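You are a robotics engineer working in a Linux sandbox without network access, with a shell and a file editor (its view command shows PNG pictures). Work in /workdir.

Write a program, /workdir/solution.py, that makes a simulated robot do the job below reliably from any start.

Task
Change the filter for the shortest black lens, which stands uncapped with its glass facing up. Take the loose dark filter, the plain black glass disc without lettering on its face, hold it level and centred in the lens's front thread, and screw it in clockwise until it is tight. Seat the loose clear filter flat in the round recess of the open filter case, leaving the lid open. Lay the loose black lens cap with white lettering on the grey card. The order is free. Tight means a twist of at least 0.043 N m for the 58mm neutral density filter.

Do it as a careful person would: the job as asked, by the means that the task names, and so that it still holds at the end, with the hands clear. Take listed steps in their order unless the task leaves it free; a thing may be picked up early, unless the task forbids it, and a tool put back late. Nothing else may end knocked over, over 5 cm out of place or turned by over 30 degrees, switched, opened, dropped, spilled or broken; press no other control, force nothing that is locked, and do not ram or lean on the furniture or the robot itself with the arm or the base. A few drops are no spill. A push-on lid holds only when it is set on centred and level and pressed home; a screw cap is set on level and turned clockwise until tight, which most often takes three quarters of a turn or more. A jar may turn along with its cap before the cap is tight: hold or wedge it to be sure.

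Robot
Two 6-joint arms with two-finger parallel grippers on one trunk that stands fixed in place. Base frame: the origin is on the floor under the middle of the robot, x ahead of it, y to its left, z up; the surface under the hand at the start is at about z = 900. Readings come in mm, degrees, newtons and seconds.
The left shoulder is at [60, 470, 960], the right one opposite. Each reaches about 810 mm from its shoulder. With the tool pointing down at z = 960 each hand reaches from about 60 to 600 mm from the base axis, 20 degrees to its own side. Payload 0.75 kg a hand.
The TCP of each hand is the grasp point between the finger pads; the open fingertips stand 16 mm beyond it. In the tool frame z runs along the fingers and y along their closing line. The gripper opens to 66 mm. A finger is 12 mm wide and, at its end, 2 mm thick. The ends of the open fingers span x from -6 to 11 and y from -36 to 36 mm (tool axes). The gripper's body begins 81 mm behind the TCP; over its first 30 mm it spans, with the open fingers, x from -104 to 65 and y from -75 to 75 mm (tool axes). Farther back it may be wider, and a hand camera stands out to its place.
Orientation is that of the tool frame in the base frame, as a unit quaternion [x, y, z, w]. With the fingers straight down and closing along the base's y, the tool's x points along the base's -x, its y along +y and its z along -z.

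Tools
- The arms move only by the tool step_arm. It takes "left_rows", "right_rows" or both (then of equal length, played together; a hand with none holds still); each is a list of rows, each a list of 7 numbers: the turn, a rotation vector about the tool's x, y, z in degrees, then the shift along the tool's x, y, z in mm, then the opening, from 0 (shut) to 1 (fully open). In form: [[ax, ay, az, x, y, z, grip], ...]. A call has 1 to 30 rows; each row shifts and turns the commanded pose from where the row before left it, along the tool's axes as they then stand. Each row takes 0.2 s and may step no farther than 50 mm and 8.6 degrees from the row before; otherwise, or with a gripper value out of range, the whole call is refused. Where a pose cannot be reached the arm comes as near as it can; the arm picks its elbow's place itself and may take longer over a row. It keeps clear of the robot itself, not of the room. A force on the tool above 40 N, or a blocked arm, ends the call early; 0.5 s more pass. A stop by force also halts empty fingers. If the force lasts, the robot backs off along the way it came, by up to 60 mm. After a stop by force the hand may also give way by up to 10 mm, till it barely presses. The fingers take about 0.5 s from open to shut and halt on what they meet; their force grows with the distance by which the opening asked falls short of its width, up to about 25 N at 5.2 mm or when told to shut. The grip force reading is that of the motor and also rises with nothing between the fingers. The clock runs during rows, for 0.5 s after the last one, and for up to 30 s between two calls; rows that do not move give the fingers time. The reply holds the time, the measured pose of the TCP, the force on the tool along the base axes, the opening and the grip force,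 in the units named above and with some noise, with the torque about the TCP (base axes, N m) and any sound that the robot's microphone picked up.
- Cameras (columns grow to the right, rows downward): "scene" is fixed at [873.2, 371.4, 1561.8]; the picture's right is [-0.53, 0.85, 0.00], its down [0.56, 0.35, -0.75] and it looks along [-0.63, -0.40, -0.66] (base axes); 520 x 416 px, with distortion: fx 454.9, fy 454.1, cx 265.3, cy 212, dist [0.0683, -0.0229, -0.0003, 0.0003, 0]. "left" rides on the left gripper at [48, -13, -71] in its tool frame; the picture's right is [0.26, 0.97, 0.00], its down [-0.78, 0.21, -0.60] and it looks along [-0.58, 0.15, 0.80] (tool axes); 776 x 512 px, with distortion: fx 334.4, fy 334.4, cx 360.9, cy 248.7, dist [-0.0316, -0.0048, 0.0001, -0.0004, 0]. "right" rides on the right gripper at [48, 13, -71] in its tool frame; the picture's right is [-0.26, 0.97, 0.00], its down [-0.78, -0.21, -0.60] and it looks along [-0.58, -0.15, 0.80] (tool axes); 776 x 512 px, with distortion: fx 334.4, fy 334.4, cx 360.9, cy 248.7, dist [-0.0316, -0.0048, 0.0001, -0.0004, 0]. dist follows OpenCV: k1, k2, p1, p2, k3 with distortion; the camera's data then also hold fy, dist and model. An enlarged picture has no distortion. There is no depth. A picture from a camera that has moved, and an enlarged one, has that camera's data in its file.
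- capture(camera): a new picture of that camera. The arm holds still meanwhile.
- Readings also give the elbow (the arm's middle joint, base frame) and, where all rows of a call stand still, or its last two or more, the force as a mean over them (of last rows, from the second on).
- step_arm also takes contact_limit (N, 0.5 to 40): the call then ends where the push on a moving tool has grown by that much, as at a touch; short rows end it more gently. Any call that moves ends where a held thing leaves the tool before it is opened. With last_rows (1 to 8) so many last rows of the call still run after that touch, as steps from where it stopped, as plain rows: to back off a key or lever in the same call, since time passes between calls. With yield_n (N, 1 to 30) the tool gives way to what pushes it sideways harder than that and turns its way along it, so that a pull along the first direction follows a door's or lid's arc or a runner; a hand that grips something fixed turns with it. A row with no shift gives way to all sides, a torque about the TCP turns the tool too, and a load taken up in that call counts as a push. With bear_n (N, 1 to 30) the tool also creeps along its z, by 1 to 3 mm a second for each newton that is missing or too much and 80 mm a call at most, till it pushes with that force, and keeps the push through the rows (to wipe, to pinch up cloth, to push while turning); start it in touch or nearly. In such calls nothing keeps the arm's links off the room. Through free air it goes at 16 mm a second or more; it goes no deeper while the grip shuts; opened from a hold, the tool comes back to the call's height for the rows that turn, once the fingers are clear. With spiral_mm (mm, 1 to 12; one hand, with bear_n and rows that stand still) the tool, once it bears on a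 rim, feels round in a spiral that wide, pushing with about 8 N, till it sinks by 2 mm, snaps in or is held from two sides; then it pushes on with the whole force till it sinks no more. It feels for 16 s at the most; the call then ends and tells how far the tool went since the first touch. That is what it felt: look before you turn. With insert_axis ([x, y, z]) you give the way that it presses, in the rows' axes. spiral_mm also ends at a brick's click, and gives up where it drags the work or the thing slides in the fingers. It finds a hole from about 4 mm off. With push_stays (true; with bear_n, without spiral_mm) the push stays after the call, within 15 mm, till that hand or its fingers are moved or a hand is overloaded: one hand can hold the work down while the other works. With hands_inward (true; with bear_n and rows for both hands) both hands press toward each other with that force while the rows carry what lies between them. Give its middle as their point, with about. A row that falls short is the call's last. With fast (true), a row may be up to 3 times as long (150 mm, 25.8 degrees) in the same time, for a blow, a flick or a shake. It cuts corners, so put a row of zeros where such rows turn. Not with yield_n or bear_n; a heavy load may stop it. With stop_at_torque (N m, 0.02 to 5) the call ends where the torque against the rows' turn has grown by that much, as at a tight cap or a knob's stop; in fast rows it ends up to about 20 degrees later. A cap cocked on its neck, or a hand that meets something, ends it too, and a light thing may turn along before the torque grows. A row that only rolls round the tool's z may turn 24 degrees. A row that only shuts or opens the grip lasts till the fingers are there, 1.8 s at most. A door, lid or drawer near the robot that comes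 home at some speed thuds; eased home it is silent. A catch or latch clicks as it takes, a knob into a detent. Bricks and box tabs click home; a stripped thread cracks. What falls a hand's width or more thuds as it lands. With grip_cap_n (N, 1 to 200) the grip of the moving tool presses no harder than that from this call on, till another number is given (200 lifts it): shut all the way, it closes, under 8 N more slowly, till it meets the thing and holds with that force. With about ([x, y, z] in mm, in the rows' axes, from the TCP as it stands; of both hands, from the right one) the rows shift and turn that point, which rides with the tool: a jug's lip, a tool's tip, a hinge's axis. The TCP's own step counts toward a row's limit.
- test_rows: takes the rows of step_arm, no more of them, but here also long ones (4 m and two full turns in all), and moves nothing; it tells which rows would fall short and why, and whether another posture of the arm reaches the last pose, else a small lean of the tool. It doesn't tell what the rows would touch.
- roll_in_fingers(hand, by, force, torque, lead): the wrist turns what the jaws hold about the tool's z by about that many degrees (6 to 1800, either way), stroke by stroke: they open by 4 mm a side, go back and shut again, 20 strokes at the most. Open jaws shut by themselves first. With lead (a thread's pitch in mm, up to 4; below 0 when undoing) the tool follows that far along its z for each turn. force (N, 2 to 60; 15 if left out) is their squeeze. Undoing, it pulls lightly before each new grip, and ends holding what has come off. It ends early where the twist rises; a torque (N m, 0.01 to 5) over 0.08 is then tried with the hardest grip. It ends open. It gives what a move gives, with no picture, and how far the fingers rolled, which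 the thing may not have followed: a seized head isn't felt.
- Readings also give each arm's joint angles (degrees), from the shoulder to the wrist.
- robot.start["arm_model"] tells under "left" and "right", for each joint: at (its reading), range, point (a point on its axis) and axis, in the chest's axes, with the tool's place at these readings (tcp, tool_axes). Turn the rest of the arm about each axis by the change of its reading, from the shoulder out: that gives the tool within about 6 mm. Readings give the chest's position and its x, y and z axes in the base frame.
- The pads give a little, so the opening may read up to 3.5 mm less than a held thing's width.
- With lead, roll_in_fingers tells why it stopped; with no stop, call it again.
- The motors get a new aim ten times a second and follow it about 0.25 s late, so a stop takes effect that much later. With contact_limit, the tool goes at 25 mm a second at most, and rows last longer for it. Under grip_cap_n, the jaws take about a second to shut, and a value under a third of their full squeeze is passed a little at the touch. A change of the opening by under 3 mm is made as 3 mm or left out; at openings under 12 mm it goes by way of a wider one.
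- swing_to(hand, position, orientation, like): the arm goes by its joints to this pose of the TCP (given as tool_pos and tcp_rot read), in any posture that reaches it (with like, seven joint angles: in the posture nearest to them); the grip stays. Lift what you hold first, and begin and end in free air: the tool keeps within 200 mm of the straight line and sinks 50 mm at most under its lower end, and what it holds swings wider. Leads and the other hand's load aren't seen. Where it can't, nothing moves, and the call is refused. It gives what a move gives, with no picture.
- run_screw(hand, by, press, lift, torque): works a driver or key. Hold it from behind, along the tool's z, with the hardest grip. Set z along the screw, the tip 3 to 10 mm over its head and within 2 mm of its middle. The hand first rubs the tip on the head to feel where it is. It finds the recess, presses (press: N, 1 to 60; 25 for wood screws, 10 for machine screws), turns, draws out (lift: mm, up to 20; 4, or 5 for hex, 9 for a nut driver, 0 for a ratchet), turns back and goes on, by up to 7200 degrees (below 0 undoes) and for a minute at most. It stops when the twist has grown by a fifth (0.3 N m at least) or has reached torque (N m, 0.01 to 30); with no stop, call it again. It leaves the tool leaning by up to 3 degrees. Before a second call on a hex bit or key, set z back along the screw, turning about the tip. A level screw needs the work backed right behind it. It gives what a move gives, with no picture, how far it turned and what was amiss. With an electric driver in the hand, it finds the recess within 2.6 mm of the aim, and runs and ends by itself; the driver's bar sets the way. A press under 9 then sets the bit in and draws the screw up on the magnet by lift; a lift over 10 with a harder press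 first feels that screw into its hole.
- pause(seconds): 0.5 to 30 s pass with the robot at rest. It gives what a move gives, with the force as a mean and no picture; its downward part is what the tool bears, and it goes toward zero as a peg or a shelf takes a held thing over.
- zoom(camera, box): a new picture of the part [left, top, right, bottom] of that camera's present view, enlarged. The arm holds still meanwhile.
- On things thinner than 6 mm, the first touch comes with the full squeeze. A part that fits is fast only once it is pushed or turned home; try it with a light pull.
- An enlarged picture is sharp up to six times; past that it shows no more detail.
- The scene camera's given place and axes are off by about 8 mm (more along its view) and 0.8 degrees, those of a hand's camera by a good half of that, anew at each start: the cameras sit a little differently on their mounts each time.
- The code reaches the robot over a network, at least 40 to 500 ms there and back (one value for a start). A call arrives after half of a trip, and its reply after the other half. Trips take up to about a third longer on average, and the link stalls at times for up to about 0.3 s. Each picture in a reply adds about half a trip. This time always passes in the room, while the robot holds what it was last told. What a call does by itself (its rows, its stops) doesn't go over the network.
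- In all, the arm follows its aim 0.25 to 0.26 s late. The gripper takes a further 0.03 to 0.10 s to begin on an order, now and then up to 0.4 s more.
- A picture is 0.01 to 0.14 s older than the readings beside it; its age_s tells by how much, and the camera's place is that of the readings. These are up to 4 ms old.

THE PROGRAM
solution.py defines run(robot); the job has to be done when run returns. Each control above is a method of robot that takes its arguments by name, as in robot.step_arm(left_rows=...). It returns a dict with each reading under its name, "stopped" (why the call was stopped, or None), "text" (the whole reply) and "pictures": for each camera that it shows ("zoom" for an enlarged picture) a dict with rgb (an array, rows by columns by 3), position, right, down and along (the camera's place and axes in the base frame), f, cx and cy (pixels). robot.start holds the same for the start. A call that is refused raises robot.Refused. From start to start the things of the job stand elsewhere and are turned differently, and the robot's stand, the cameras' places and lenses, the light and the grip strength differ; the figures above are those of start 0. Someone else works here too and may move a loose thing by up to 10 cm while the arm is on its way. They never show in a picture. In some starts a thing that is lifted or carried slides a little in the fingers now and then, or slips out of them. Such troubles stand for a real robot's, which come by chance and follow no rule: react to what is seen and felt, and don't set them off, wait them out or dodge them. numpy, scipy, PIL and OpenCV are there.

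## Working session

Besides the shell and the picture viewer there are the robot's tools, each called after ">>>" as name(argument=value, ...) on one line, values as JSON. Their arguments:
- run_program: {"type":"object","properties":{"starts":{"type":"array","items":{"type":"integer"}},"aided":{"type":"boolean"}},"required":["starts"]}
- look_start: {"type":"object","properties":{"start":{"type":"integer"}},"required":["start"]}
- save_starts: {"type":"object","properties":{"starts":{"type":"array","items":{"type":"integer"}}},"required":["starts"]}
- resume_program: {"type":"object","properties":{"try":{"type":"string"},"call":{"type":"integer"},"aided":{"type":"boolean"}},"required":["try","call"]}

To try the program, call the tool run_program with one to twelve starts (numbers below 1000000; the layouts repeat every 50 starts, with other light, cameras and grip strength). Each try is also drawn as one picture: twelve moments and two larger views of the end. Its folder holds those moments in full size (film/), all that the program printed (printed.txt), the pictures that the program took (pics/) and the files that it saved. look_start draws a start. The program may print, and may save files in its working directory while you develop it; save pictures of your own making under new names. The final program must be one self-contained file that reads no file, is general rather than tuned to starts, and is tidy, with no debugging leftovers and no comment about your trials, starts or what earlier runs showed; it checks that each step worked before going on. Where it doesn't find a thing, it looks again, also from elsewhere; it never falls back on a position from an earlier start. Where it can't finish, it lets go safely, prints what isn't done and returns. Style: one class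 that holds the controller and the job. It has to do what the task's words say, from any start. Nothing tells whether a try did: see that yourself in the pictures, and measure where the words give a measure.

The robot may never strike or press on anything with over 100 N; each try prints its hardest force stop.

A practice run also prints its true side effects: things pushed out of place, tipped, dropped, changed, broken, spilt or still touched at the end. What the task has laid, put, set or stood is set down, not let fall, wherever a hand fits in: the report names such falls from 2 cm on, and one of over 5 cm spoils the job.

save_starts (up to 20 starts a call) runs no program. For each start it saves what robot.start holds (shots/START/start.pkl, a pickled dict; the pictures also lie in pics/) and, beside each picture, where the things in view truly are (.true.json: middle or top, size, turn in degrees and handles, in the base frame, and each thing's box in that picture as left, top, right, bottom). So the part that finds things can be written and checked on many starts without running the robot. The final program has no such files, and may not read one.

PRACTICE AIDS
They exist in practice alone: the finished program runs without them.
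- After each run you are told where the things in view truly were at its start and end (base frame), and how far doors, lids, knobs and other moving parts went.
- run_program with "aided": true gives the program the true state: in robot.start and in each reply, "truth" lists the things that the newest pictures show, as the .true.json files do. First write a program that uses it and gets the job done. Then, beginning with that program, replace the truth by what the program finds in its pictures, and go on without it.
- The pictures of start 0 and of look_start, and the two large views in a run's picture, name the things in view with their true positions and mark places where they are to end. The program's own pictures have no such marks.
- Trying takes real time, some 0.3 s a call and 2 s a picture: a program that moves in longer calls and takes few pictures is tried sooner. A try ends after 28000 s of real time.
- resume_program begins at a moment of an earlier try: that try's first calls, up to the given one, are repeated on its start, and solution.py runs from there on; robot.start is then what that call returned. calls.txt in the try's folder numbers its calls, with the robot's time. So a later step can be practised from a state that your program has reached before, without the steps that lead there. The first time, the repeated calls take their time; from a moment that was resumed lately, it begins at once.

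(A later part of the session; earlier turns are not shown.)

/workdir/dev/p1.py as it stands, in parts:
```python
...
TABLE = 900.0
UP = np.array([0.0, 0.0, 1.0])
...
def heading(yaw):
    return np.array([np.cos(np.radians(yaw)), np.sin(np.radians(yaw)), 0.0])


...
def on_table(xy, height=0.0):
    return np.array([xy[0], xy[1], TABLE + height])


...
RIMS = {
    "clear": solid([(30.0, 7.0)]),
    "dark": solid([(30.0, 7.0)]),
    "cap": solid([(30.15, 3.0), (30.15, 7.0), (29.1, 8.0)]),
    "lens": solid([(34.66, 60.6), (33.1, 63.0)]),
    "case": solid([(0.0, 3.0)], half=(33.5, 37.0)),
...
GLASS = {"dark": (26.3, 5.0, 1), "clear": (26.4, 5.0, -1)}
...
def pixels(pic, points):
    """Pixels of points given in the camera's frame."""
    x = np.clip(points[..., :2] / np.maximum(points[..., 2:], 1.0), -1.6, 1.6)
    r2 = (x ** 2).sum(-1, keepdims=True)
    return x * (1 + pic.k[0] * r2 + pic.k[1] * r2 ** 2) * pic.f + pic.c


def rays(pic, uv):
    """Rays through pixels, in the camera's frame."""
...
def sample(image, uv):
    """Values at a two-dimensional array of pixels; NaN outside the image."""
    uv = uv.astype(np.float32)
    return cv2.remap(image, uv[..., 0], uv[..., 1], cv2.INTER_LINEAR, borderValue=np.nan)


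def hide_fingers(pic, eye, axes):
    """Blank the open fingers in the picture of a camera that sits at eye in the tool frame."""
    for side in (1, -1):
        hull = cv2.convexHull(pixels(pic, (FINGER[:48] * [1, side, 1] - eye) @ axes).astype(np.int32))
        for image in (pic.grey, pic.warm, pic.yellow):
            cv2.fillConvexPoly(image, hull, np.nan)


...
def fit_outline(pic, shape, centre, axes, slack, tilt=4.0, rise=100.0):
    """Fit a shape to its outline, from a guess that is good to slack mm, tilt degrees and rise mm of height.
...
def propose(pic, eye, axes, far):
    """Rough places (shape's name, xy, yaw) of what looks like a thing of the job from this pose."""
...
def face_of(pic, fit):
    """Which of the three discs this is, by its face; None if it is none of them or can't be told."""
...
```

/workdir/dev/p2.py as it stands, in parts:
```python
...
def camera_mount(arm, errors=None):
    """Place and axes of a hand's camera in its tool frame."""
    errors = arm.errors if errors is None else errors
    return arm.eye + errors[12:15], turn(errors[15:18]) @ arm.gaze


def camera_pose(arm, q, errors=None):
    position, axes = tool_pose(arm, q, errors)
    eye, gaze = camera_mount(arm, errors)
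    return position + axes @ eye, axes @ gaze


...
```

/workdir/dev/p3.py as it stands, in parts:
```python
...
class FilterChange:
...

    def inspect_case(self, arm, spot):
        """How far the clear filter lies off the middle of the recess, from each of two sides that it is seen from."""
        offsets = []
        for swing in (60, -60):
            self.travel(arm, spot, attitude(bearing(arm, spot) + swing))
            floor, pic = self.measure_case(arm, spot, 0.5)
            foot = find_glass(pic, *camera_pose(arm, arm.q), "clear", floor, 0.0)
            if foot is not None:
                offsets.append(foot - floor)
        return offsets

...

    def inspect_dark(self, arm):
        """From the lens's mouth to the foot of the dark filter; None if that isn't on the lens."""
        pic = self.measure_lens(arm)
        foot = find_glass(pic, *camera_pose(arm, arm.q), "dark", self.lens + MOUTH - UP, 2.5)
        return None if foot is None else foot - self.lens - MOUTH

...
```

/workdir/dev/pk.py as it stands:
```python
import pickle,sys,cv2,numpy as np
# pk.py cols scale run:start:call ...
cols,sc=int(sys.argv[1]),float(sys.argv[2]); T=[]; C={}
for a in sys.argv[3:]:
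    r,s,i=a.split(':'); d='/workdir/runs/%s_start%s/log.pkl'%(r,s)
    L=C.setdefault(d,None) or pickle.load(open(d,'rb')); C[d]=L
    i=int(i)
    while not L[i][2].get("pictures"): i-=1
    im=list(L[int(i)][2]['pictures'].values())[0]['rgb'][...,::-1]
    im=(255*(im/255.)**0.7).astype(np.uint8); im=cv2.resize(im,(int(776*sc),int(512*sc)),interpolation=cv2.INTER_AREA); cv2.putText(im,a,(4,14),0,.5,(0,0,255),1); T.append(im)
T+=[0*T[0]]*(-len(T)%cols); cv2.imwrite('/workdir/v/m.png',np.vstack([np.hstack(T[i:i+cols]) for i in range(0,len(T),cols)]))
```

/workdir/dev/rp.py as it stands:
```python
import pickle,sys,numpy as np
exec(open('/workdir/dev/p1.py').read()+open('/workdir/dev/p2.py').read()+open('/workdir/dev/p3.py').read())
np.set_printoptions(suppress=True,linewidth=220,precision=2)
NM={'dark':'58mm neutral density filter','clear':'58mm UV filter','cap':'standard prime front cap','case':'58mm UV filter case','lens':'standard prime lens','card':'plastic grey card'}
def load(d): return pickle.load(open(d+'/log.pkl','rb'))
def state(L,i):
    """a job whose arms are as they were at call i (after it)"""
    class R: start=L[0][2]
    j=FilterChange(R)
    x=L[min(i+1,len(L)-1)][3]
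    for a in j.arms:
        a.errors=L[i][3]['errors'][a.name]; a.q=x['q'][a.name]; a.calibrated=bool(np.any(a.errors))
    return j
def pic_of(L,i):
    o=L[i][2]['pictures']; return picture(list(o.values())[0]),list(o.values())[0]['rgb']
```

>>> run_program(starts=[13,14,16,17], aided=true)

```text
start 13: the program ran to its end; ended at 903 s after 543 calls; force stops 0; side effects: filter uv58 was dropped, not set down; picture: runs/033_start13/film.png
truly, at the start (base frame, mm): standard prime lens middle [380.0, -20.0, 936.0], turned -90.0 degrees; 58mm UV filter middle [388.0, 173.0, 903.0], turned 67.0 degrees; 58mm UV filter case top [381.0, 304.0, 903.0], turned -108.0 degrees; standard prime front cap middle [386.0, -198.0, 904.0], turned -55.0 degrees; plastic grey card middle [576.0, 122.0, 901.0], turned 109.0 degrees; standard lens focus ring middle [380.0, -20.0, 949.0], turned to 0.0 degrees (shut 0.0, open 110.0); standard prime rear cap middle [380.0, -20.0, 907.0], turned -90.0 degrees; 58mm neutral density filter middle [450.0, -120.0, 903.0], turned -90.0 degrees; 58mm UV filter case lid middle [306.0, 328.0, 905.0], turned to 175.0 degrees (shut 0.0, open 175.0); 58mm UV filter case middle [381.0, 304.0, 904.0], turned -108.0 degrees; 58mm neutral density filter case lid middle [650.0, -127.0, 922.0], turned to -0.0 degrees (shut 0.0, open 175.0); 58mm neutral density filter case middle [652.0, -126.0, 913.0], turned -71.0 degrees
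truly, at the end (base frame, mm): standard prime lens middle [380.0, -20.0, 936.0], turned -90.0 degrees; 58mm UV filter middle [380.0, 305.0, 907.0], turned -161.0 degrees; 58mm UV filter case top [381.0, 305.0, 903.0], turned -109.0 degrees; standard prime front cap middle [575.0, 122.0, 906.0], turned -28.0 degrees; plastic grey card middle [576.0, 122.0, 901.0], turned 109.0 degrees; 58mm neutral density filter middle [364.0, -21.0, 967.0], turned -136.0 degrees; standard lens focus ring middle [380.0, -20.0, 949.0], turned to 0.0 degrees (shut 0.0, open 110.0); standard prime rear cap middle [380.0, -20.0, 907.0], turned -90.0 degrees; 58mm UV filter case lid middle [307.0, 331.0, 905.0], turned to 175.0 degrees (shut 0.0, open 175.0); 58mm neutral density filter case lid middle [650.0, -127.0, 922.0], turned to -0.0 degrees (shut 0.0, open 175.0); 58mm neutral density filter case middle [652.0, -126.0, 913.0], turned -71.0 degrees; 58mm UV filter case middle [381.0, 305.0, 904.0], turned -109.0 degrees; 77mm polarizing filter case lid middle [711.0, -105.0, 923.0], turned to -0.0 degrees (shut 0.0, open 175.0); 77mm polarizer ring middle [711.0, -105.0, 920.0], turned to -0.0 degrees (shut 0.0, open 360.0); 77mm polarizing filter middle [712.0, -105.0, 916.0], turned -56.0 degrees; 77mm polarizing filter case middle [713.0, -105.0, 914.0], turned -71.0 degrees
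truly, parts that move: standard lens focus ring turns from 0 (shut) to 110 (open) degrees: 0 at the start, 0 to 0 on the way, 0 at the end; 58mm UV filter case lid turns from 0 (shut) to 175 (open) degrees: 175 at the start, 175 to 175 on the way, 175 at the end; 58mm neutral density filter case lid turns from 0 (shut) to 175 (open) degrees: -0 at the start, -0 to -0 on the way, -0 at the end; 58mm polarizing filter case lid turns from 0 (shut) to 175 (open) degrees: -0 at the start, -0 to -0 on the way, -0 at the end; 58mm polarizer ring turns from 0 (shut) to 360 (open) degrees: 0 at the start, 0 to 0 on the way, 0 at the end; 77mm polarizing filter case lid turns from 0 (shut) to 175 (open) degrees: -0 at the start, -0 to -0 on the way, -0 at the end; 77mm polarizer ring turns from 0 (shut) to 360 (open) degrees: -0 at the start, -0 to -0 on the way, -0 at the end; standard prime focus switch slides from 0 (shut) to 4 (open) mm: 0 at the start, 0 to 0 on the way, 0 at the end
lay_cap the cap has slipped out
lay_cap induced slip
lay_cap the cap is out of this hand's reach
seat_clear induced slip
seat_clear induced slip
seat_clear the clear has tipped in the fingers
screw_in_dark induced slip
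screw_in_dark no hand can hold the dark there
screw_in_dark no hand can hold the dark there
screw_in_dark no hand can hold the dark there
screw_in_dark no hand can hold the dark there
screw_in_dark no hand can hold the dark there
screw_in_dark no hand can hold the dark there
screw_in_dark no hand can hold the dark there
screw_in_dark no hand can hold the dark there

start 14: the program ran to its end; ended at 1060 s after 539 calls; force stops 0; side effects: prime cap was dropped, not set down; filter uv58 was dropped, not set down; standard prime front cap was let fall 9 cm into its place; picture: runs/033_start14/film.png
truly, at the start (base frame, mm): standard prime lens middle [380.0, -70.0, 936.0], turned -90.0 degrees; 58mm UV filter middle [376.0, 163.0, 903.0], turned 23.0 degrees; 58mm UV filter case top [515.0, 309.0, 903.0], turned 44.0 degrees; standard prime front cap middle [331.0, -345.0, 904.0], turned 155.0 degrees; plastic grey card middle [509.0, -28.0, 901.0], turned -161.0 degrees; standard lens focus ring middle [380.0, -70.0, 949.0], turned to 0.0 degrees (shut 0.0, open 110.0); standard prime rear cap middle [380.0, -70.0, 907.0], turned -90.0 degrees; 58mm neutral density filter middle [450.0, -170.0, 903.0], turned -90.0 degrees; 58mm UV filter case middle [515.0, 309.0, 904.0], turned 44.0 degrees; 58mm UV filter case lid middle [570.0, 253.0, 905.0], turned to 175.0 degrees (shut 0.0, open 175.0); 58mm neutral density filter case lid middle [650.0, -177.0, 922.0], turned to -0.0 degrees (shut 0.0, open 175.0); 58mm neutral density filter case middle [652.0, -176.0, 913.0], turned -71.0 degrees
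truly, at the end (base frame, mm): standard prime lens middle [380.0, -70.0, 936.0], turned -90.0 degrees; 58mm UV filter middle [535.0, 350.0, 909.0], turned 56.0 degrees; 58mm UV filter case top [515.0, 309.0, 903.0], turned 44.0 degrees; standard prime front cap middle [293.0, -92.0, 904.0], turned 42.0 degrees; plastic grey card middle [509.0, -28.0, 901.0], turned -161.0 degrees; 58mm neutral density filter middle [383.0, -75.0, 967.0], turned -131.0 degrees; standard lens focus ring middle [380.0, -70.0, 949.0], turned to 0.0 degrees (shut 0.0, open 110.0); standard prime rear cap middle [380.0, -70.0, 907.0], turned -90.0 degrees; 58mm neutral density filter case lid middle [650.0, -177.0, 922.0], turned to -0.0 degrees (shut 0.0, open 175.0); 58mm neutral density filter case middle [652.0, -176.0, 913.0], turned -71.0 degrees; 77mm polarizing filter case lid middle [711.0, -155.0, 923.0], turned to -0.0 degrees (shut 0.0, open 175.0); 77mm polarizer ring middle [711.0, -155.0, 920.0], turned to -0.0 degrees (shut 0.0, open 360.0); 77mm polarizing filter middle [712.0, -155.0, 916.0], turned -56.0 degrees; 77mm polarizing filter case middle [713.0, -155.0, 914.0], turned -71.0 degrees; 58mm UV filter case lid middle [570.0, 253.0, 905.0], turned to 175.0 degrees (shut 0.0, open 175.0); 58mm UV filter case middle [515.0, 309.0, 904.0], turned 44.0 degrees
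truly, parts that move: standard lens focus ring turns from 0 (shut) to 110 (open) degrees: 0 at the start, 0 to 0 on the way, 0 at the end; 58mm UV filter case lid turns from 0 (shut) to 175 (open) degrees: 175 at the start, 175 to 175 on the way, 175 at the end; 58mm neutral density filter case lid turns from 0 (shut) to 175 (open) degrees: -0 at the start, -0 to -0 on the way, -0 at the end; 58mm polarizing filter case lid turns from 0 (shut) to 175 (open) degrees: -0 at the start, -0 to -0 on the way, -0 at the end; 58mm polarizer ring turns from 0 (shut) to 360 (open) degrees: 0 at the start, 0 to 0 on the way, 0 at the end; 82mm UV filter case lid turns from 0 (shut) to 175 (open) degrees: -0 at the start, -0 to -0 on the way, -0 at the end; standard prime focus switch slides from 0 (shut) to 4 (open) mm: 0 at the start, 0 to 0 on the way, 0 at the end; 77mm polarizing filter case lid turns from 0 (shut) to 175 (open) degrees: -0 at the start, -0 to -0 on the way, -0 at the end
lay_cap induced slip
lay_cap no hand can hold the cap there
lay_cap no hand can hold the cap there
lay_cap no hand can hold the cap there
lay_cap no hand can hold the cap there
lay_cap no hand can hold the cap there
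lay_cap no hand can hold the cap there
lay_cap no hand can hold the cap there
lay_cap no hand can hold the cap there
seat_clear induced slip
seat_clear this is not the clear
seat_clear this is not the clear
seat_clear this is not the clear
seat_clear this is not the clear
seat_clear this is not the clear
seat_clear this is not the clear
seat_clear this is not the clear
seat_clear this is not the clear
screw_in_dark induced slip
screw_in_dark a thing isn't where it was expected
screw_in_dark a thing isn't where it was expected
screw_in_dark a thing isn't where it was expected
screw_in_dark a thing isn't where it was expected
screw_in_dark a thing isn't where it was expected
screw_in_dark a thing isn't where it was expected
screw_in_dark a thing isn't where it was expected
screw_in_dark a thing isn't where it was expected

start 16: the program ran to its end; ended at 903 s after 439 calls; force stops 0; side effects: prime cap was dropped, not set down; filter uv58 was dropped, not set down; standard prime front cap was let fall 8 cm into its place; picture: runs/033_start16/film.png
truly, at the start (base frame, mm): standard prime lens middle [380.0, -20.0, 936.0], turned -90.0 degrees; 58mm UV filter middle [402.0, 174.0, 903.0], turned 39.0 degrees; 58mm UV filter case top [494.0, 301.0, 903.0], turned -169.0 degrees; standard prime front cap middle [346.0, -166.0, 904.0], turned 56.0 degrees; plastic grey card middle [564.0, 137.0, 901.0], turned -51.0 degrees; standard lens focus ring middle [380.0, -20.0, 949.0], turned to 0.0 degrees (shut 0.0, open 110.0); standard prime rear cap middle [380.0, -20.0, 907.0], turned -90.0 degrees; 58mm neutral density filter middle [450.0, -120.0, 903.0], turned -90.0 degrees; 58mm UV filter case middle [494.0, 301.0, 904.0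], turned -169.0 degrees; 58mm UV filter case lid middle [479.0, 378.0, 905.0], turned to 175.0 degrees (shut 0.0, open 175.0); 58mm neutral density filter case lid middle [650.0, -127.0, 922.0], turned to -0.0 degrees (shut 0.0, open 175.0); 58mm neutral density filter case middle [652.0, -126.0, 913.0], turned -71.0 degrees
truly, at the end (base frame, mm): standard prime lens middle [380.0, -20.0, 936.0], turned -90.0 degrees; 58mm UV filter middle [491.0, 293.0, 909.0], turned 72.0 degrees; 58mm UV filter case top [494.0, 301.0, 903.0], turned -169.0 degrees; standard prime front cap middle [599.0, 343.0, 904.0], turned 38.0 degrees; plastic grey card middle [564.0, 137.0, 901.0], turned -51.0 degrees; 58mm neutral density filter middle [387.0, -10.0, 967.0], turned -137.0 degrees; standard lens focus ring middle [380.0, -20.0, 949.0], turned to 0.0 degrees (shut 0.0, open 110.0); standard prime rear cap middle [380.0, -20.0, 907.0], turned -90.0 degrees; 58mm neutral density filter case lid middle [650.0, -127.0, 922.0], turned to -0.0 degrees (shut 0.0, open 175.0); 58mm neutral density filter case middle [652.0, -126.0, 913.0], turned -71.0 degrees; 58mm UV filter case lid middle [479.0, 378.0, 905.0], turned to 175.0 degrees (shut 0.0, open 175.0); 77mm polarizing filter case lid middle [711.0, -105.0, 923.0], turned to -0.0 degrees (shut 0.0, open 175.0); 77mm polarizer ring middle [711.0, -105.0, 920.0], turned to -0.0 degrees (shut 0.0, open 360.0); 58mm UV filter case middle [494.0, 301.0, 904.0], turned -169.0 degrees; 77mm polarizing filter middle [712.0, -105.0, 916.0], turned -56.0 degrees; 77mm polarizing filter case middle [713.0, -105.0, 914.0], turned -71.0 degrees
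truly, parts that move: standard lens focus ring turns from 0 (shut) to 110 (open) degrees: 0 at the start, 0 to 0 on the way, 0 at the end; 58mm UV filter case lid turns from 0 (shut) to 175 (open) degrees: 175 at the start, 175 to 175 on the way, 175 at the end; 58mm neutral density filter case lid turns from 0 (shut) to 175 (open) degrees: -0 at the start, -0 to -0 on the way, -0 at the end; 58mm polarizing filter case lid turns from 0 (shut) to 175 (open) degrees: -0 at the start, -0 to -0 on the way, -0 at the end; 58mm polarizer ring turns from 0 (shut) to 360 (open) degrees: 0 at the start, 0 to 0 on the way, 0 at the end; 82mm UV filter case lid turns from 0 (shut) to 175 (open) degrees: -0 at the start, -0 to -0 on the way, -0 at the end; 77mm polarizing filter case lid turns from 0 (shut) to 175 (open) degrees: -0 at the start, -0 to -0 on the way, -0 at the end; 77mm polarizer ring turns from 0 (shut) to 360 (open) degrees: -0 at the start, -0 to -0 on the way, -0 at the end
lay_cap induced slip
lay_cap the cap has tipped in the fingers
lay_cap induced slip
lay_cap the cap is no longer where it was
lay_cap the cap isn't to be found
seat_clear induced slip
seat_clear this is not the clear
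seat_clear the clear isn't to be found
screw_in_dark induced slip
screw_in_dark a thing isn't where it was expected
screw_in_dark a thing isn't where it was expected
screw_in_dark a thing isn't where it was expected
screw_in_dark a thing isn't where it was expected
screw_in_dark a thing isn't where it was expected
screw_in_dark a thing isn't where it was expected
screw_in_dark a thing isn't where it was expected
screw_in_dark a thing isn't where it was expected

start 17: the program ran to its end; ended at 615 s after 339 calls; force stops 0; side effects: prime cap was dropped, not set down; filter uv58 was dropped, not set down; standard prime front cap was let fall 9 cm into its place; picture: runs/033_start17/film.png
truly, at the start (base frame, mm): standard prime lens middle [380.0, -20.0, 936.0], turned -90.0 degrees; 58mm UV filter middle [378.0, 174.0, 903.0], turned -153.0 degrees; 58mm UV filter case top [486.0, 255.0, 903.0], turned -131.0 degrees; standard prime front cap middle [336.0, -186.0, 904.0], turned -16.0 degrees; plastic grey card middle [591.0, 81.0, 901.0], turned -24.0 degrees; standard lens focus ring middle [380.0, -20.0, 949.0], turned to 0.0 degrees (shut 0.0, open 110.0); standard prime rear cap middle [380.0, -20.0, 907.0], turned -90.0 degrees; 58mm neutral density filter middle [450.0, -120.0, 903.0], turned -90.0 degrees; 58mm UV filter case lid middle [426.0, 306.0, 905.0], turned to 175.0 degrees (shut 0.0, open 175.0); 58mm UV filter case middle [486.0, 255.0, 904.0], turned -131.0 degrees; 58mm neutral density filter case lid middle [650.0, -127.0, 922.0], turned to -0.0 degrees (shut 0.0, open 175.0); 58mm neutral density filter case middle [652.0, -126.0, 913.0], turned -71.0 degrees
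truly, at the end (base frame, mm): standard prime lens middle [380.0, -20.0, 936.0], turned -90.0 degrees; 58mm UV filter middle [486.0, 256.0, 907.0], turned -13.0 degrees; 58mm UV filter case top [485.0, 256.0, 903.0], turned -131.0 degrees; standard prime front cap middle [286.0, 3.0, 904.0], turned 108.0 degrees; plastic grey card middle [591.0, 81.0, 901.0], turned -24.0 degrees; 58mm neutral density filter middle [376.0, -22.0, 967.0], turned -137.0 degrees; standard lens focus ring middle [380.0, -20.0, 949.0], turned to 0.0 degrees (shut 0.0, open 110.0); standard prime rear cap middle [380.0, -20.0, 907.0], turned -90.0 degrees; 58mm neutral density filter case lid middle [650.0, -127.0, 922.0], turned to -0.0 degrees (shut 0.0, open 175.0); 58mm neutral density filter case middle [652.0, -126.0, 913.0], turned -71.0 degrees; 58mm UV filter case middle [485.0, 256.0, 904.0], turned -131.0 degrees; 58mm UV filter case lid middle [425.0, 307.0, 905.0], turned to 175.0 degrees (shut 0.0, open 175.0); 77mm polarizing filter case lid middle [711.0, -105.0, 923.0], turned to -0.0 degrees (shut 0.0, open 175.0); 77mm polarizing filter middle [712.0, -105.0, 916.0], turned -56.0 degrees; 77mm polarizing filter case middle [713.0, -105.0, 914.0], turned -71.0 degrees; 58mm polarizing filter case lid middle [757.0, 138.0, 926.0], turned to -0.0 degrees (shut 0.0, open 175.0)
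truly, parts that move: standard lens focus ring turns from 0 (shut) to 110 (open) degrees: 0 at the start, 0 to 0 on the way, 0 at the end; 58mm UV filter case lid turns from 0 (shut) to 175 (open) degrees: 175 at the start, 175 to 175 on the way, 175 at the end; 58mm neutral density filter case lid turns from 0 (shut) to 175 (open) degrees: -0 at the start, -0 to -0 on the way, -0 at the end; 58mm polarizing filter case lid turns from 0 (shut) to 175 (open) degrees: -0 at the start, -0 to -0 on the way, -0 at the end; 58mm polarizer ring turns from 0 (shut) to 360 (open) degrees: 0 at the start, 0 to 0 on the way, 0 at the end; 82mm UV filter case lid turns from 0 (shut) to 175 (open) degrees: -0 at the start, -0 to -0 on the way, -0 at the end; 77mm polarizing filter case lid turns from 0 (shut) to 175 (open) degrees: -0 at the start, -0 to -0 on the way, -0 at the end; 77mm polarizer ring turns from 0 (shut) to 360 (open) degrees: -0 at the start, -0 to -0 on the way, -0 at the end
lay_cap induced slip
lay_cap no hand can hold the cap there
lay_cap no hand can hold the cap there
lay_cap no hand can hold the cap there
lay_cap no hand can hold the cap there
lay_cap no hand can hold the cap there
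lay_cap no hand can hold the cap there
lay_cap no hand can hold the cap there
lay_cap no hand can hold the cap there
seat_clear induced slip
seat_clear the clear is no longer where it was
screw_in_dark induced slip
screw_in_dark a thing isn't where it was expected
screw_in_dark a thing isn't where it was expected
screw_in_dark a thing isn't where it was expected
screw_in_dark a thing isn't where it was expected
screw_in_dark a thing isn't where it was expected
screw_in_dark a thing isn't where it was expected
screw_in_dark a thing isn't where it was expected
screw_in_dark a thing isn't where it was expected
```

```bash
cd /workdir; for s in 13 14 16 17; do echo == $s; grep -A14 DROP runs/033_start$s/trace.txt | grep -v " fetch\| grasp\|set_down\|release" | sed 's/  */ /g; s/\[ /[/g; s/\. \]/]/g' | grep "DROP\|look \|measure\|shut\|check_hold" | cut -c1-175; done | head -90
```

```text
== 13
144 t 244 DROP cap on dark 29 cap[510, -90]/-54/0/900
151 t 260 look left card [1] -> card 
156 t 275 look right cap [1] -> dark,cap 
161 t 289 look left card [1] -> card 
258 t 445 DROP clear on case 20 clear[381, 288]/81/3/905
263 t 451 look left case [1] -> cap,card 
266 t 454 look left case [1] -> case 
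269 t 458 look left clear [1] -> cap,card,clear 
274 t 467 measure left clear [390. 287.3 906.7] [1] -> fit [389.85 287.89 905.86] up [-0.58 1.67] sh 0.94 clear[381, 288]/81/3/905 case[381, 304]/-108/0/900
279 t 475 shut left [1] -> tip [389.9 292. 909.2] tilt [-0.2 0.1] q5 99 gap 58.8 Fz 0.0 tw 0.002
282 t 477 measure left clear [390.9 287.2 927.3] [1] -> fit [390.17 288.71 928.46] up [0.3 1.42] sh 0.82 clear[381, 288]/81/2/927 case[382, 304]/-108/0/900
282 t 477 check_hold left [1] -> foot [2.72 0.08 2.14]
289 t 491 DROP clear on case 16 clear[389, 297]/-22/6/902
294 t 497 look left case [1] -> cap,case,card 
297 t 499 look left clear [1] -> cap,case,card,clear 
303 t 510 measure left clear [399. 296.1 906.2] [1] -> fit [398.96 296.87 905.89] up [-3.25 3.59] sh 0.80 clear[389, 297]/-22/6/902 case[382, 304]/-108/0/900
307 t 516 shut left [1] -> tip [399.6 300. 909] tilt [0.1 -0.1] q5 99 gap 58.5 Fz 0.7 tw -0.030
310 t 519 measure left clear [398.7 297. 927.4] [1] -> fit [398.52 297.08 927.69] up [-4.16 3.48] sh 0.86 clear[389, 296]/-22/6/923 case[382, 304]/-108/0/900
310 t 519 check_hold left [1] -> !! the clear has tipped in the fingers foot [3.16 0.14 2.83]
441 t 720 DROP dark on lens 15 dark[364, -21]/-136/0/963
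448 t 727 look right lens [1] -> card 
451 t 731 look right lens [1] -> cap,lens,card 
456 t 740 measure right lens [397.6 -35.5 900.7] [1] -> fit [397.57 -37.14 900.75] up [0.01 0] sh 0.83 dark[364, -21]/-136/0/963 lens[380, -20]/-90/0/908
462 t 752 look right lens [1] -> card 
465 t 756 look right lens [1] -> cap,lens,card 
468 t 763 measure right lens [398. -35.7 900.8] [1] -> fit [397.53 -37.16 900.51] up [0.05 -0.06] sh 0.82 dark[364, -21]/-136/0/963 lens[380, -20]/-90/0/908
== 14
116 t 223 DROP cap on lens 11 cap[293, -92]/42/180/900
121 t 231 look right card [1] -> card 
124 t 234 look right card [1] -> card 
127 t 237 look right card [1] -> card 
177 t 317 DROP clear on case 43 clear[535, 350]/56/11/899
182 t 324 look left case [1] -> dark,case 
185 t 328 look left clear [1] -> dark,case 
188 t 332 look left clear [1] -> clear,case 
193 t 342 measure left clear [533.3 331.6 900] [1] -> fit [531.61 330.16 906.15] up [6.23 5.27] sh 0.72 clear[535, 350]/56/11/899 case[515, 309]/44/0/900
198 t 352 look left case [1] -> dark,case 
201 t 358 measure left case [509.8 290.8 900] [1] -> fit [509.95 290.98 899.68] up [-0.15 -0.1 ] sh 0.86 case[515, 309]/44/0/900
440 t 849 DROP dark on lens 7 dark[383, -75]/-131/0/963
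447 t 859 look right lens [1] -> 
450 t 863 look right lens [1] -> lens 
453 t 872 measure right lens [383.7 -67.6 900.8] [1] -> !! a thing isn't where it was expected dark[383, -75]/-131/0/963 lens[380, -70]/-90/0/908
459 t 885 look right lens [1] -> 
462 t 890 look right lens [1] -> lens 
465 t 898 measure right lens [383.8 -67. 900.8] [1] -> !! a thing isn't where it was expected dark[383, -75]/-131/0/963 lens[380, -70]/-90/0/908
471 t 912 look right lens [1] -> 
474 t 916 look right lens [1] -> lens 
== 16
114 t 215 DROP cap on dark 19 cap[457, -157]/63/11/897
121 t 233 look left card [1] -> card 
126 t 248 look right cap [1] -> dark,cap 
131 t 259 measure right cap [460.9 -161.7 907.6] [1] -> fit [462.31 -162.48 904.51] up [4.35 -11.77] sh 0.52 cap[457, -157]/63/11/897
137 t 269 shut right [1] -> tip [463.9 -166.8 907.7] tilt [0.1 -0] q5 108 gap 59.0 Fz -0.1 tw 0.010
140 t 272 measure right cap [463.5 -161.8 926.4] [1] -> fit [463.43 -162.1 927.37] up [4.12 -9.87] sh 0.55 cap[457, -157]/62/11/919
140 t 272 check_hold right [1] -> !! the cap has tipped in the fingers foot [4.34 0.07 2.26]
178 t 354 DROP cap on case 50 cap[599, 343]/38/180/900
185 t 364 look left card [3] -> dark,card 
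188 t 369 look left cap [1] -> dark,case 
191 t 373 look left cap [1] -> dark,case 
194 t 380 look left cap [1] -> dark,card 
197 t 386 look left card [1] -> dark,card 
258 t 516 DROP clear on case 9 clear[491, 293]/72/5/903
263 t 523 look left case [1] -> dark,case 
266 t 526 look left clear [1] -> case,clear 
271 t 536 measure left clear [597.7 338.3 898.3] [1] -> fit [598.8 338.36 899.45] up [-0.54 0.02] sh 0.89 cap[599, 343]/38/180/900
276 t 546 look left case [1] -> dark,case 
279 t 551 measure left case [493.4 296.9 900] [1] -> fit [493.39 297.19 900.35] up [0.03 -0.09] sh 0.88 clear[491, 293]/72/5/903 case[494, 301]/-169/0/900
282 t 558 measure left case [493.4 296.9 900] [1] -> fit [493.34 297.16 899.74] up [0.14 -0.02] sh 0.69 clear[491, 293]/72/5/903 case[494, 301]/-169/0/900
355 t 716 DROP dark on lens 12 dark[387, -10]/-137/0/963
360 t 722 look right lens [1] -> lens,card 
365 t 734 measure right lens [400.9 -9.3 900.9] [1] -> !! a thing isn't where it was expected dark[387, -10]/-137/0/963 lens[380, -20]/-90/0/908
371 t 747 look right lens [1] -> lens,card 
375 t 758 measure right lens [387.9 -24.1 900.9] [1] -> !! a thing isn't where it was expected dark[387, -10]/-137/0/963 lens[380, -20]/-90/0/908
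381 t 770 look right lens [1] -> lens,card 
386 t 782 measure right lens [387.4 -23.7 900.9] [1] -> !! a thing isn't where it was expected dark[387, -10]/-137/0/963 lens[380, -20]/-90/0/908
== 17
106 t 197 DROP cap on lens 19 cap[286, 3]/108/180/900
114 t 216 look left card [1] -> card 
117 t 219 look left card [1] -> card 
120 t 221 look left card [1] -> card 
166 t 286 DROP clear on case 11 clear[483, 252]/-13/4/902
171 t 293 look left case [1] -> case 
174 t 296 look left clear [1] -> case 
177 t 300 look left clear [1] -> case 
180 t 306 look left clear [1] -> case,card 
183 t 312 look left case [1] -> case 
186 t 317 measure left case [482.6 250.5 900] [1] -> fit [482.73 251.16 899.57] up [-0.11 -0.33] sh 0.88 clear[483, 252]/-13/4/902 case[486, 255]/-131/0/900
256 t 441 DROP dark on lens 8 dark[376, -22]/-137/9/958
263 t 450 look right lens [1] -> dark,lens,card 
```

```bash
cd /workdir; cat > dev/slips.py <<'E'
import pickle,glob,numpy as np,sys
n=0
for d in sorted(glob.glob('runs/0*_start*')):
    if int(d[5:8])<int(sys.argv[1]): continue
    try: L=pickle.load(open(d+'/log.pkl','rb'))
    except Exception: continue
    n+=1
    shut={}
    for i,e in enumerate(L[1:],1):
        if len(e)<4 or not isinstance(e[1],dict): continue
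        name,k,o,m=e
        if 'grip_cap_n' in k:
            a='left' if 'left_rows' in k else 'right'; shut[a]=(i,o['time_s'],np.array(o[a+'_tool_pos'])); shut['n']=shut.get('n',0)+1
        if o.get('stopped') and 'left the tool' in o['stopped']:
            a='left' if '(left' in o['stopped'] else 'right'
            if a in shut:
                p=np.array(o[a+'_tool_pos']); print(d[5:],i,a,'grasp#',shut['n'],'dt %.1f'%(o['time_s']-shut[a][1]),'dxy %.0f'%np.linalg.norm((p-shut[a][2])[:2]),'z %.0f'%p[2],(m or {}).get('tag',[''])[:2])
print(n)
E
python3 dev/slips.py 11
```

```text
029_start5 422 right grasp# 4 dt 6.4 dxy 0 z 995 ['screw_in_dark']
030_start28 114 right grasp# 1 dt 6.1 dxy 1 z 994 ['set_down']
031_start10 232 left grasp# 5 dt 2.9 dxy 2 z 935 ['seat_clear', 'set_in_case']
031_start8 151 left grasp# 2 dt 11.0 dxy 255 z 1013 ['lay_cap', 'set_down']
031_start9 121 right grasp# 1 dt 6.4 dxy 2 z 1020 ['lay_cap', 'set_down']
031_start9 189 left grasp# 3 dt 10.7 dxy 32 z 1021 ['seat_clear']
033_start13 114 right grasp# 1 dt 6.0 dxy 1 z 1026 ['lay_cap', 'fetch']
47
```

```bash
cd /workdir; cat > dev/s2.py <<'E'
exec(open('/workdir/dev/rp.py').read())
for s,calls in ((13,(441,451,465)),(14,(440,447,450)),(16,(355,360,371)),(17,(256,263,174,177,180)),(16,(266,)),(14,(185,188))):
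  L=load('runs/033_start%d'%s)
  for i in calls:
    j=state(L,i); arm=[a for a in j.arms if a.name==L[i][1]['camera']][0]
    pic,_=pic_of(L,i); hide_fingers(pic,*camera_mount(arm)); eye,axes=camera_pose(arm,arm.q)
    print(s,i,L[i][0],arm.name,eye)
    for h in (4,63):
      for kind,xy,yaw in propose(pic,eye-h*UP,axes,280):
        if kind!='dark': continue
        fit=fit_outline(pic,RIMS['dark'],(on_table(xy,h)-eye)@axes,axes.T,3,8)
        if fit: print('  ',h,xy.round(0),(eye+axes@fit.centre).round(1),np.degrees((axes@fit.axes[:,2])[:2]).round(1),round(fit.share,2),face_of(pic,fit))
E
python3 dev/s2.py; python3 dev/pk.py 3 0.66 033:13:441 033:14:440 033:16:355 033:17:256 033:17:174 033:16:266
```

```text
13 441 capture right [ 342.63  -69.38 1079.85]
   4 [387. -29.] [377.5 -36.9 936.8] [23.1 10.6] 0.4 dark
   4 [423. -49.] [426.5 -46.1 896.3] [-8.6 -1.8] 0.21 dark
   63 [383. -41.] [380.4 -41.7 973.3] [3.5 5.7] 0.38 dark
13 451 capture right [ 354.08 -178.54 1149.79]
   4 [395. -43.] [393.2 -49.7 922.2] [-1.3 -4.5] 0.39 dark
   4 [387.  21.] [382.1 -17.7 943.1] [-7.9 -1.1] 0.53 dark
   63 [383. -35.] [382.  -28.9 954.1] [-2.6 -3.4] 0.76 dark
   63 [391. -75.] [391.1 -63.9 957.8] [-9.9 -8.5] 0.28 cap
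13 465 capture right [ 353.42 -176.43 1150.56]
   4 [395. -40.] [394.5 -45.5 910.1] [ 1.  -1.5] 0.4 dark
   4 [387.  20.] [382.5 -15.1 939.6] [-9.2 -1.5] 0.55 dark
   63 [383. -32.] [382.3 -32.9 958.7] [-2.5 -1.4] 0.74 dark
   63 [387. -72.] [392.5 -59.4 946.6] [-9.1 -6.7] 0.32 cap
14 440 capture right [ 342.5  -107.81 1078.88]
   4 [383. -40.] [383.2 -42.3 908.2] [  7.  -11.8] 0.24 dark
   4 [415. -80.] [397.7 -79.  933.6] [-6.6 17.9] 0.33 dark
   63 [383. -76.] [382.5 -76.5 969.7] [4.2 6.5] 0.54 dark
14 447 capture right [ 318.33 -131.02 1092.87]
   4 [379. -71.] [376.  -74.3 922.7] [ 0.9 -4.8] 0.29 cap
   63 [383. -71.] [379.6 -77.3 973.8] [2.8 3.9] 0.66 dark
14 450 capture right [ 333.32 -219.75 1148.75]
   4 [299. -96.] [297.3 -94.6 903.4] [-0.5 -2.4] 0.75 None
   4 [379. -76.] [378.8 -81.8 920.7] [-1.1 -6.3] 0.47 dark
   63 [383. -72.] [377.4 -90.3 982.9] [-0.6  5.7] 0.73 dark
16 355 capture right [ 345.51  -57.27 1069.23]
   63 [387. -21.] [385.3 -24.  968.5] [-1.2 -2.9] 0.27 dark
16 360 capture right [ 326.72  -82.85 1091.25]
   4 [387. -27.] [382.1 -30.4 914.1] [-0.7  2.6] 0.23 dark
   63 [403. -11.] [395.7 -14.2 963.6] [1.  1.3] 0.88 dark
   63 [375. -43.] [375.  -40.7 966.3] [-2.9 -4.9] 0.11 cap
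16 371 capture right [ 334.88  -74.43 1085.71]
   4 [383. -26.] [379.9 -30.3 941.7] [0.2 0.4] 0.28 cap
   63 [395. -14.] [395.6 -14.4 963.5] [1.2 1.4] 0.88 dark
17 256 capture right [ 330.14  -67.61 1075.77]
   4 [383.   8.] [385.6  12.  891.6] [ 2.3 -8.1] 0.25 dark
   4 [411. -28.] [416.  -25.2 893.6] [-12.7   6. ] 0.23 dark
   63 [379. -28.] [375.9 -28.1 969.8] [0.  0.1] 0.68 dark
17 263 capture right [ 320.89  -84.24 1098.67]
   4 [295.   4.] [290.7   1.6 900.4] [ 0.5 -2.6] 1.0 dark
   63 [383. -24.] [379.5 -25.2 968.2] [3.2 4.3] 0.77 dark
17 174 capture left [ 403.4   269.11 1092.59]
   4 [483. 245.] [478.2 246.6 910.1] [2.1 8.3] 0.49 None
   63 [455. 257.] [461.8 255.4 945.9] [0.7 9.1] 0.32 dark
17 177 capture left [ 328.    240.61 1146.79]
   4 [483. 245.] [471.6 247.2 922.1] [ 1.6 -4.4] 0.22 None
   63 [443. 249.] [451.5 248.5 944.8] [0.7 4.5] 0.31 None
17 180 capture left [ 484.89  359.72 1126.68]
   4 [481. 248.] [481.3 255.7 920.1] [ 4.6 -1.4] 0.44 None
   63 [481. 284.] [482.6 275.5 946.8] [3.2 7.9] 0.4 dark
16 266 capture left [ 414.46  307.23 1095.68]
   4 [495. 287.] [491.3 288.4 907.8] [-5.1 11.1] 0.62 None
   4 [595. 335.] [597.7 338.3 898.3] [-3.9 -0.9] 0.67 None
   63 [467. 299.] [469.8 299.9 950.4] [5.6 1.6] 0.35 dark
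14 185 capture left [ 453.31  339.15 1098.08]
   4 [533. 331.] [530.8 330.7 906.6] [7.5 7.6] 0.96 dark
   63 [493. 307.] [495.3 303.1 954.2] [1.3 0.6] 0.17 None
14 188 capture left [ 386.84  293.17 1154.47]
   4 [531. 333.] [528.9 330.2 907.6] [4.9 5.9] 0.89 clear
   63 [479. 293.] [485.3 294.9 952.8] [-4.6 -6.5] 0.29 None
```

View /workdir/v/m.png

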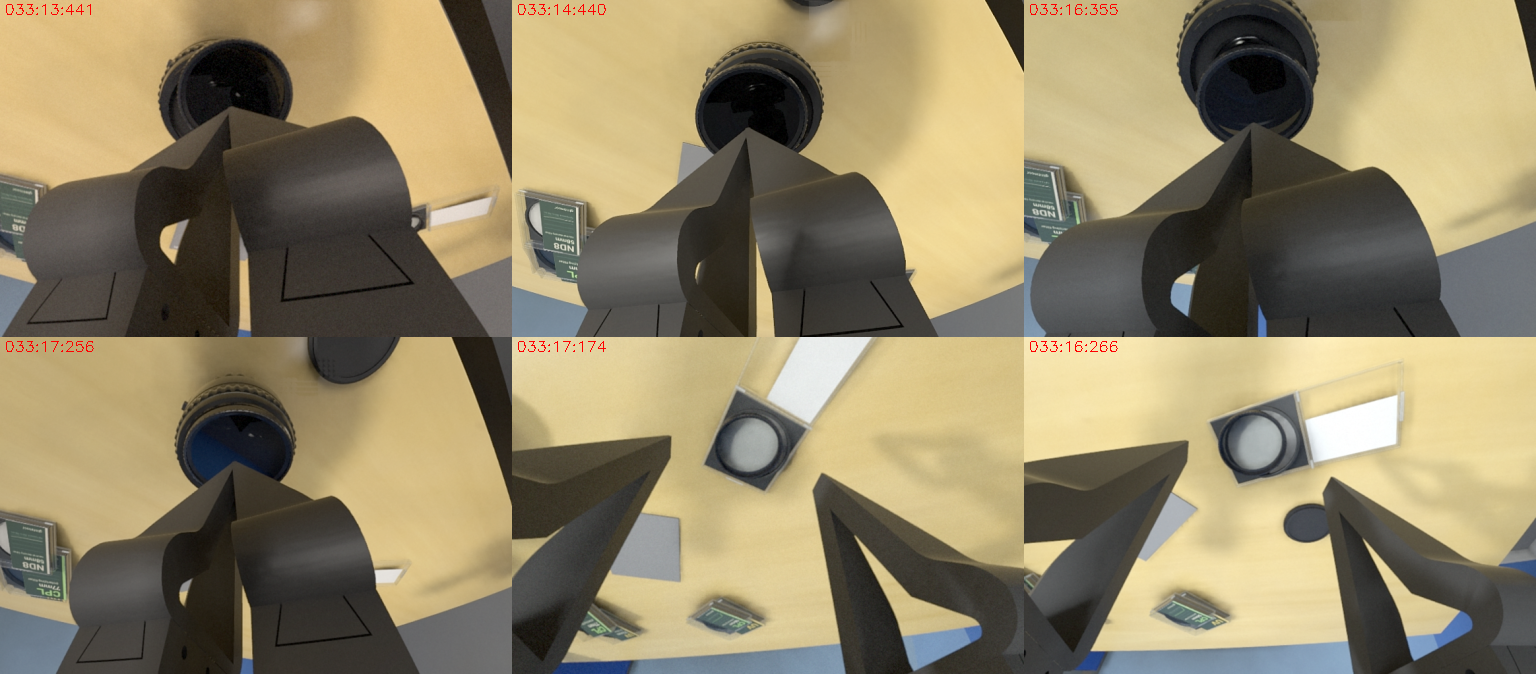

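```bash
cd /workdir; cat > dev/s3.py <<'E'
exec(open('/workdir/dev/rp.py').read())
import glob,time
def vote(pic, eye, axes, name, spot, plan):
    radius, height, sign = GLASS[name]
    log, out = np.log(pic.grey + 15), np.array([heading(a) for a in range(0, 360, 5)])
    ray = spot + UP * height - eye
    for span, step, band, depth in plan:
        grid = np.mgrid[-span:span + 0.01:step, -span:span + 0.01:step, -depth:depth + 0.01:0.1].reshape(3, -1).T
        spots = spot + grid @ [[1, 0, 0], [0, 1, 0], ray / ray[2]]
        inner, outer = [sample(log, pixels(pic, (spots[:, None] + UP * height + r * out - eye) @ axes))
                        for r in (radius - band, radius + band)]
        votes = np.clip(np.nan_to_num(2 * sign * (outer - inner)), -0.4, 1).mean(1)
        spot = spots[votes > votes.max() - 0.01].mean(0)
    return spot, votes.max()
res=[]
for d in sorted(glob.glob('runs/033*'))+sorted(glob.glob('runs/031*')):
  L=load(d); seen=set()
  for i,(n,k,o,m) in enumerate(L[1:],1):
    if n!='zoom' or 'measure' not in m['tag']: continue
    T=m['truth']
    if 'inspect_case' in m['tag']: name,base='clear','case'
    elif m['tag'][-2]=='screw_in_dark' or 'inspect_dark' in m['tag']: name,base='dark','lens'
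    else: continue
    if name not in T or base not in T: continue
    off=np.subtract(T[name]['centre'],T[base]['centre'])[:2]
    far=np.linalg.norm(off)>60 or abs(T[name]['centre'][2]-(907 if base=='case' else 966))>12
    if not far and np.linalg.norm(off)<2: continue
    key=(name,tuple(off))
    if sum(1 for x in seen if x[0]==key)>=2: continue
    seen.add((key,i))
    j=state(L,i); arm=[a for a in j.arms if a.name==k['camera']][0]
    pic,_=pic_of(L,i); eye,axes=camera_pose(arm,arm.q)
    ray=axes@rays(pic,pic.size/2.); 
    r0=arm.camera.axes
    h=RIMS[base].height
    # middle of the zoom
    zaxes=axes
    ray=axes@rays(pic,pic.size/2.); c=eye+ray*(TABLE+h-eye[2])/ray[2]
    spot=on_table(c,3 if base=='case' else 63)
    a,va=vote(pic,eye,axes,name,spot,((6,.25,.45,0),(.6,.1,.45,0)))
    out=''
    for band in (0.9,1.3):
        b,vb=vote(pic,eye,axes,name,spot+UP*(2 if base=='case' else 0),((28,.7,band,0),)); out+=' | %s %.2f'%((b-spot)[:2].round(1),vb)
    print(d[5:],i,name,'FAR' if far else (off,T[name]['tilt']),'fine %.2f'%va,out)
E
python3 dev/s3.py
```

```text
033_start13 417 dark FAR fine 0.35  | [-4.9 -2.8] 0.40 | [-4.9 -3.3] 0.53
033_start13 456 dark (array([-16.,  -1.]), 0) fine 0.30  | [-16.1  -2.1] 0.77 | [-16.1  -2.1] 0.77
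033_start13 468 dark (array([-16.,  -1.]), 0) fine 0.31  | [-16.8  -2.1] 0.74 | [-16.4  -2.1] 0.72
033_start14 201 clear (array([20., 41.]), 11) fine 0.43  | [0.8 0.7] 0.53 | [ 3.8 -1.8] 0.58
033_start14 204 clear (array([20., 41.]), 11) fine 0.41  | [1.8 0. ] 0.51 | [1.4 0.4] 0.57
033_start14 415 dark FAR fine 0.30  | [12.6  0. ] 0.44 | [7.9 0.6] 0.48
033_start14 453 dark (array([ 3., -5.]), 0) fine 0.30  | [ 2.8 -8.1] 0.91 | [ 2.8 -7.3] 0.90
033_start14 465 dark (array([ 3., -5.]), 0) fine 0.29  | [ 2.1 -8.4] 0.94 | [ 2.1 -8. ] 0.92
033_start16 279 clear (array([-3., -8.]), 5) fine 0.75  | [-2.1 -6.3] 0.87 | [-1.8 -5.9] 0.84
033_start16 282 clear (array([-3., -8.]), 5) fine 0.31  | [-2.1 -9.8] 0.90 | [ -2.1 -10.5] 0.94
033_start16 328 dark FAR fine 0.30  | [ 3.5 -0.7] 0.42 | [-4.6 -3.4] 0.55
033_start16 365 dark (array([ 7., 10.]), 0) fine 0.79  | [-6.3 -6.3] 0.80 | [-5.6 -6. ] 0.80
033_start16 375 dark (array([ 7., 10.]), 0) fine 0.37  | [7.  9.1] 0.77 | [7.  8.7] 0.77
033_start17 186 clear (array([-3., -3.]), 4) fine 0.93  | [-2.1 -1.1] 0.98 | [-1.8 -1.1] 1.00
033_start17 189 clear (array([-3., -3.]), 4) fine 0.62  | [-3.5 -2.8] 0.88 | [-2.1 -3.5] 0.95
033_start17 227 dark FAR fine 0.32  | [10.3 -1.6] 0.42 | [-4.9 -4.2] 0.53
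033_start17 267 dark (array([-4., -2.]), 9) fine 0.63  | [-3.9 -1.4] 0.64 | [-3.5 -0.7] 0.69
033_start17 277 dark (array([-4., -2.]), 9) fine 0.60  | [-4.2 -1.4] 0.65 | [-4.2 -0.7] 0.68
031_start1 232 dark FAR fine 0.33  | [5.8 3.5] 0.43 | [-3.8 -2.5] 0.55
031_start10 243 clear (array([-9.,  3.]), 6) fine 0.38  | [-9.1  5.6] 0.88 | [-8.4  5.6] 0.90
031_start10 246 clear (array([-9.,  3.]), 6) fine 0.39  | [-8.4  1.8] 0.79 | [-8.4  1.4] 0.88
031_start10 476 dark FAR fine 0.32  | [11.5 -1.4] 0.43 | [-4.9 -3.3] 0.54
031_start11 215 dark FAR fine 0.31  | [11.9  0. ] 0.45 | [-4.9 -4. ] 0.54
031_start12 200 dark FAR fine 0.32  | [11.2  0. ] 0.41 | [-3.8 -3.1] 0.52
031_start3 203 dark FAR fine 0.29  | [11.9 -0.7] 0.45 | [-4.9 -3.5] 0.55
031_start4 177 dark FAR fine 0.33  | [-2.8  0. ] 0.38 | [-5.6 -2.8] 0.50
031_start47 169 dark FAR fine 0.30  | [11.9 -0.3] 0.45 | [-4.9 -3.3] 0.54
031_start6 223 dark FAR fine 0.31  | [10.   4.2] 0.41 | [-4.9 -3.3] 0.53
031_start8 240 dark FAR fine 0.33  | [6.8 4.2] 0.40 | [-6.2 -4.6] 0.52
031_start9 197 clear FAR fine 0.38  | [ 1.7 -0.3] 0.47 | [ 2.1 -1.3] 0.52
031_start9 200 clear FAR fine 0.37  | [0.8 1.8] 0.45 | [0.4 1.8] 0.50
031_start9 256 dark FAR fine 0.31  | [10.5 -1.4] 0.42 | [-5.6 -3. ] 0.54
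```

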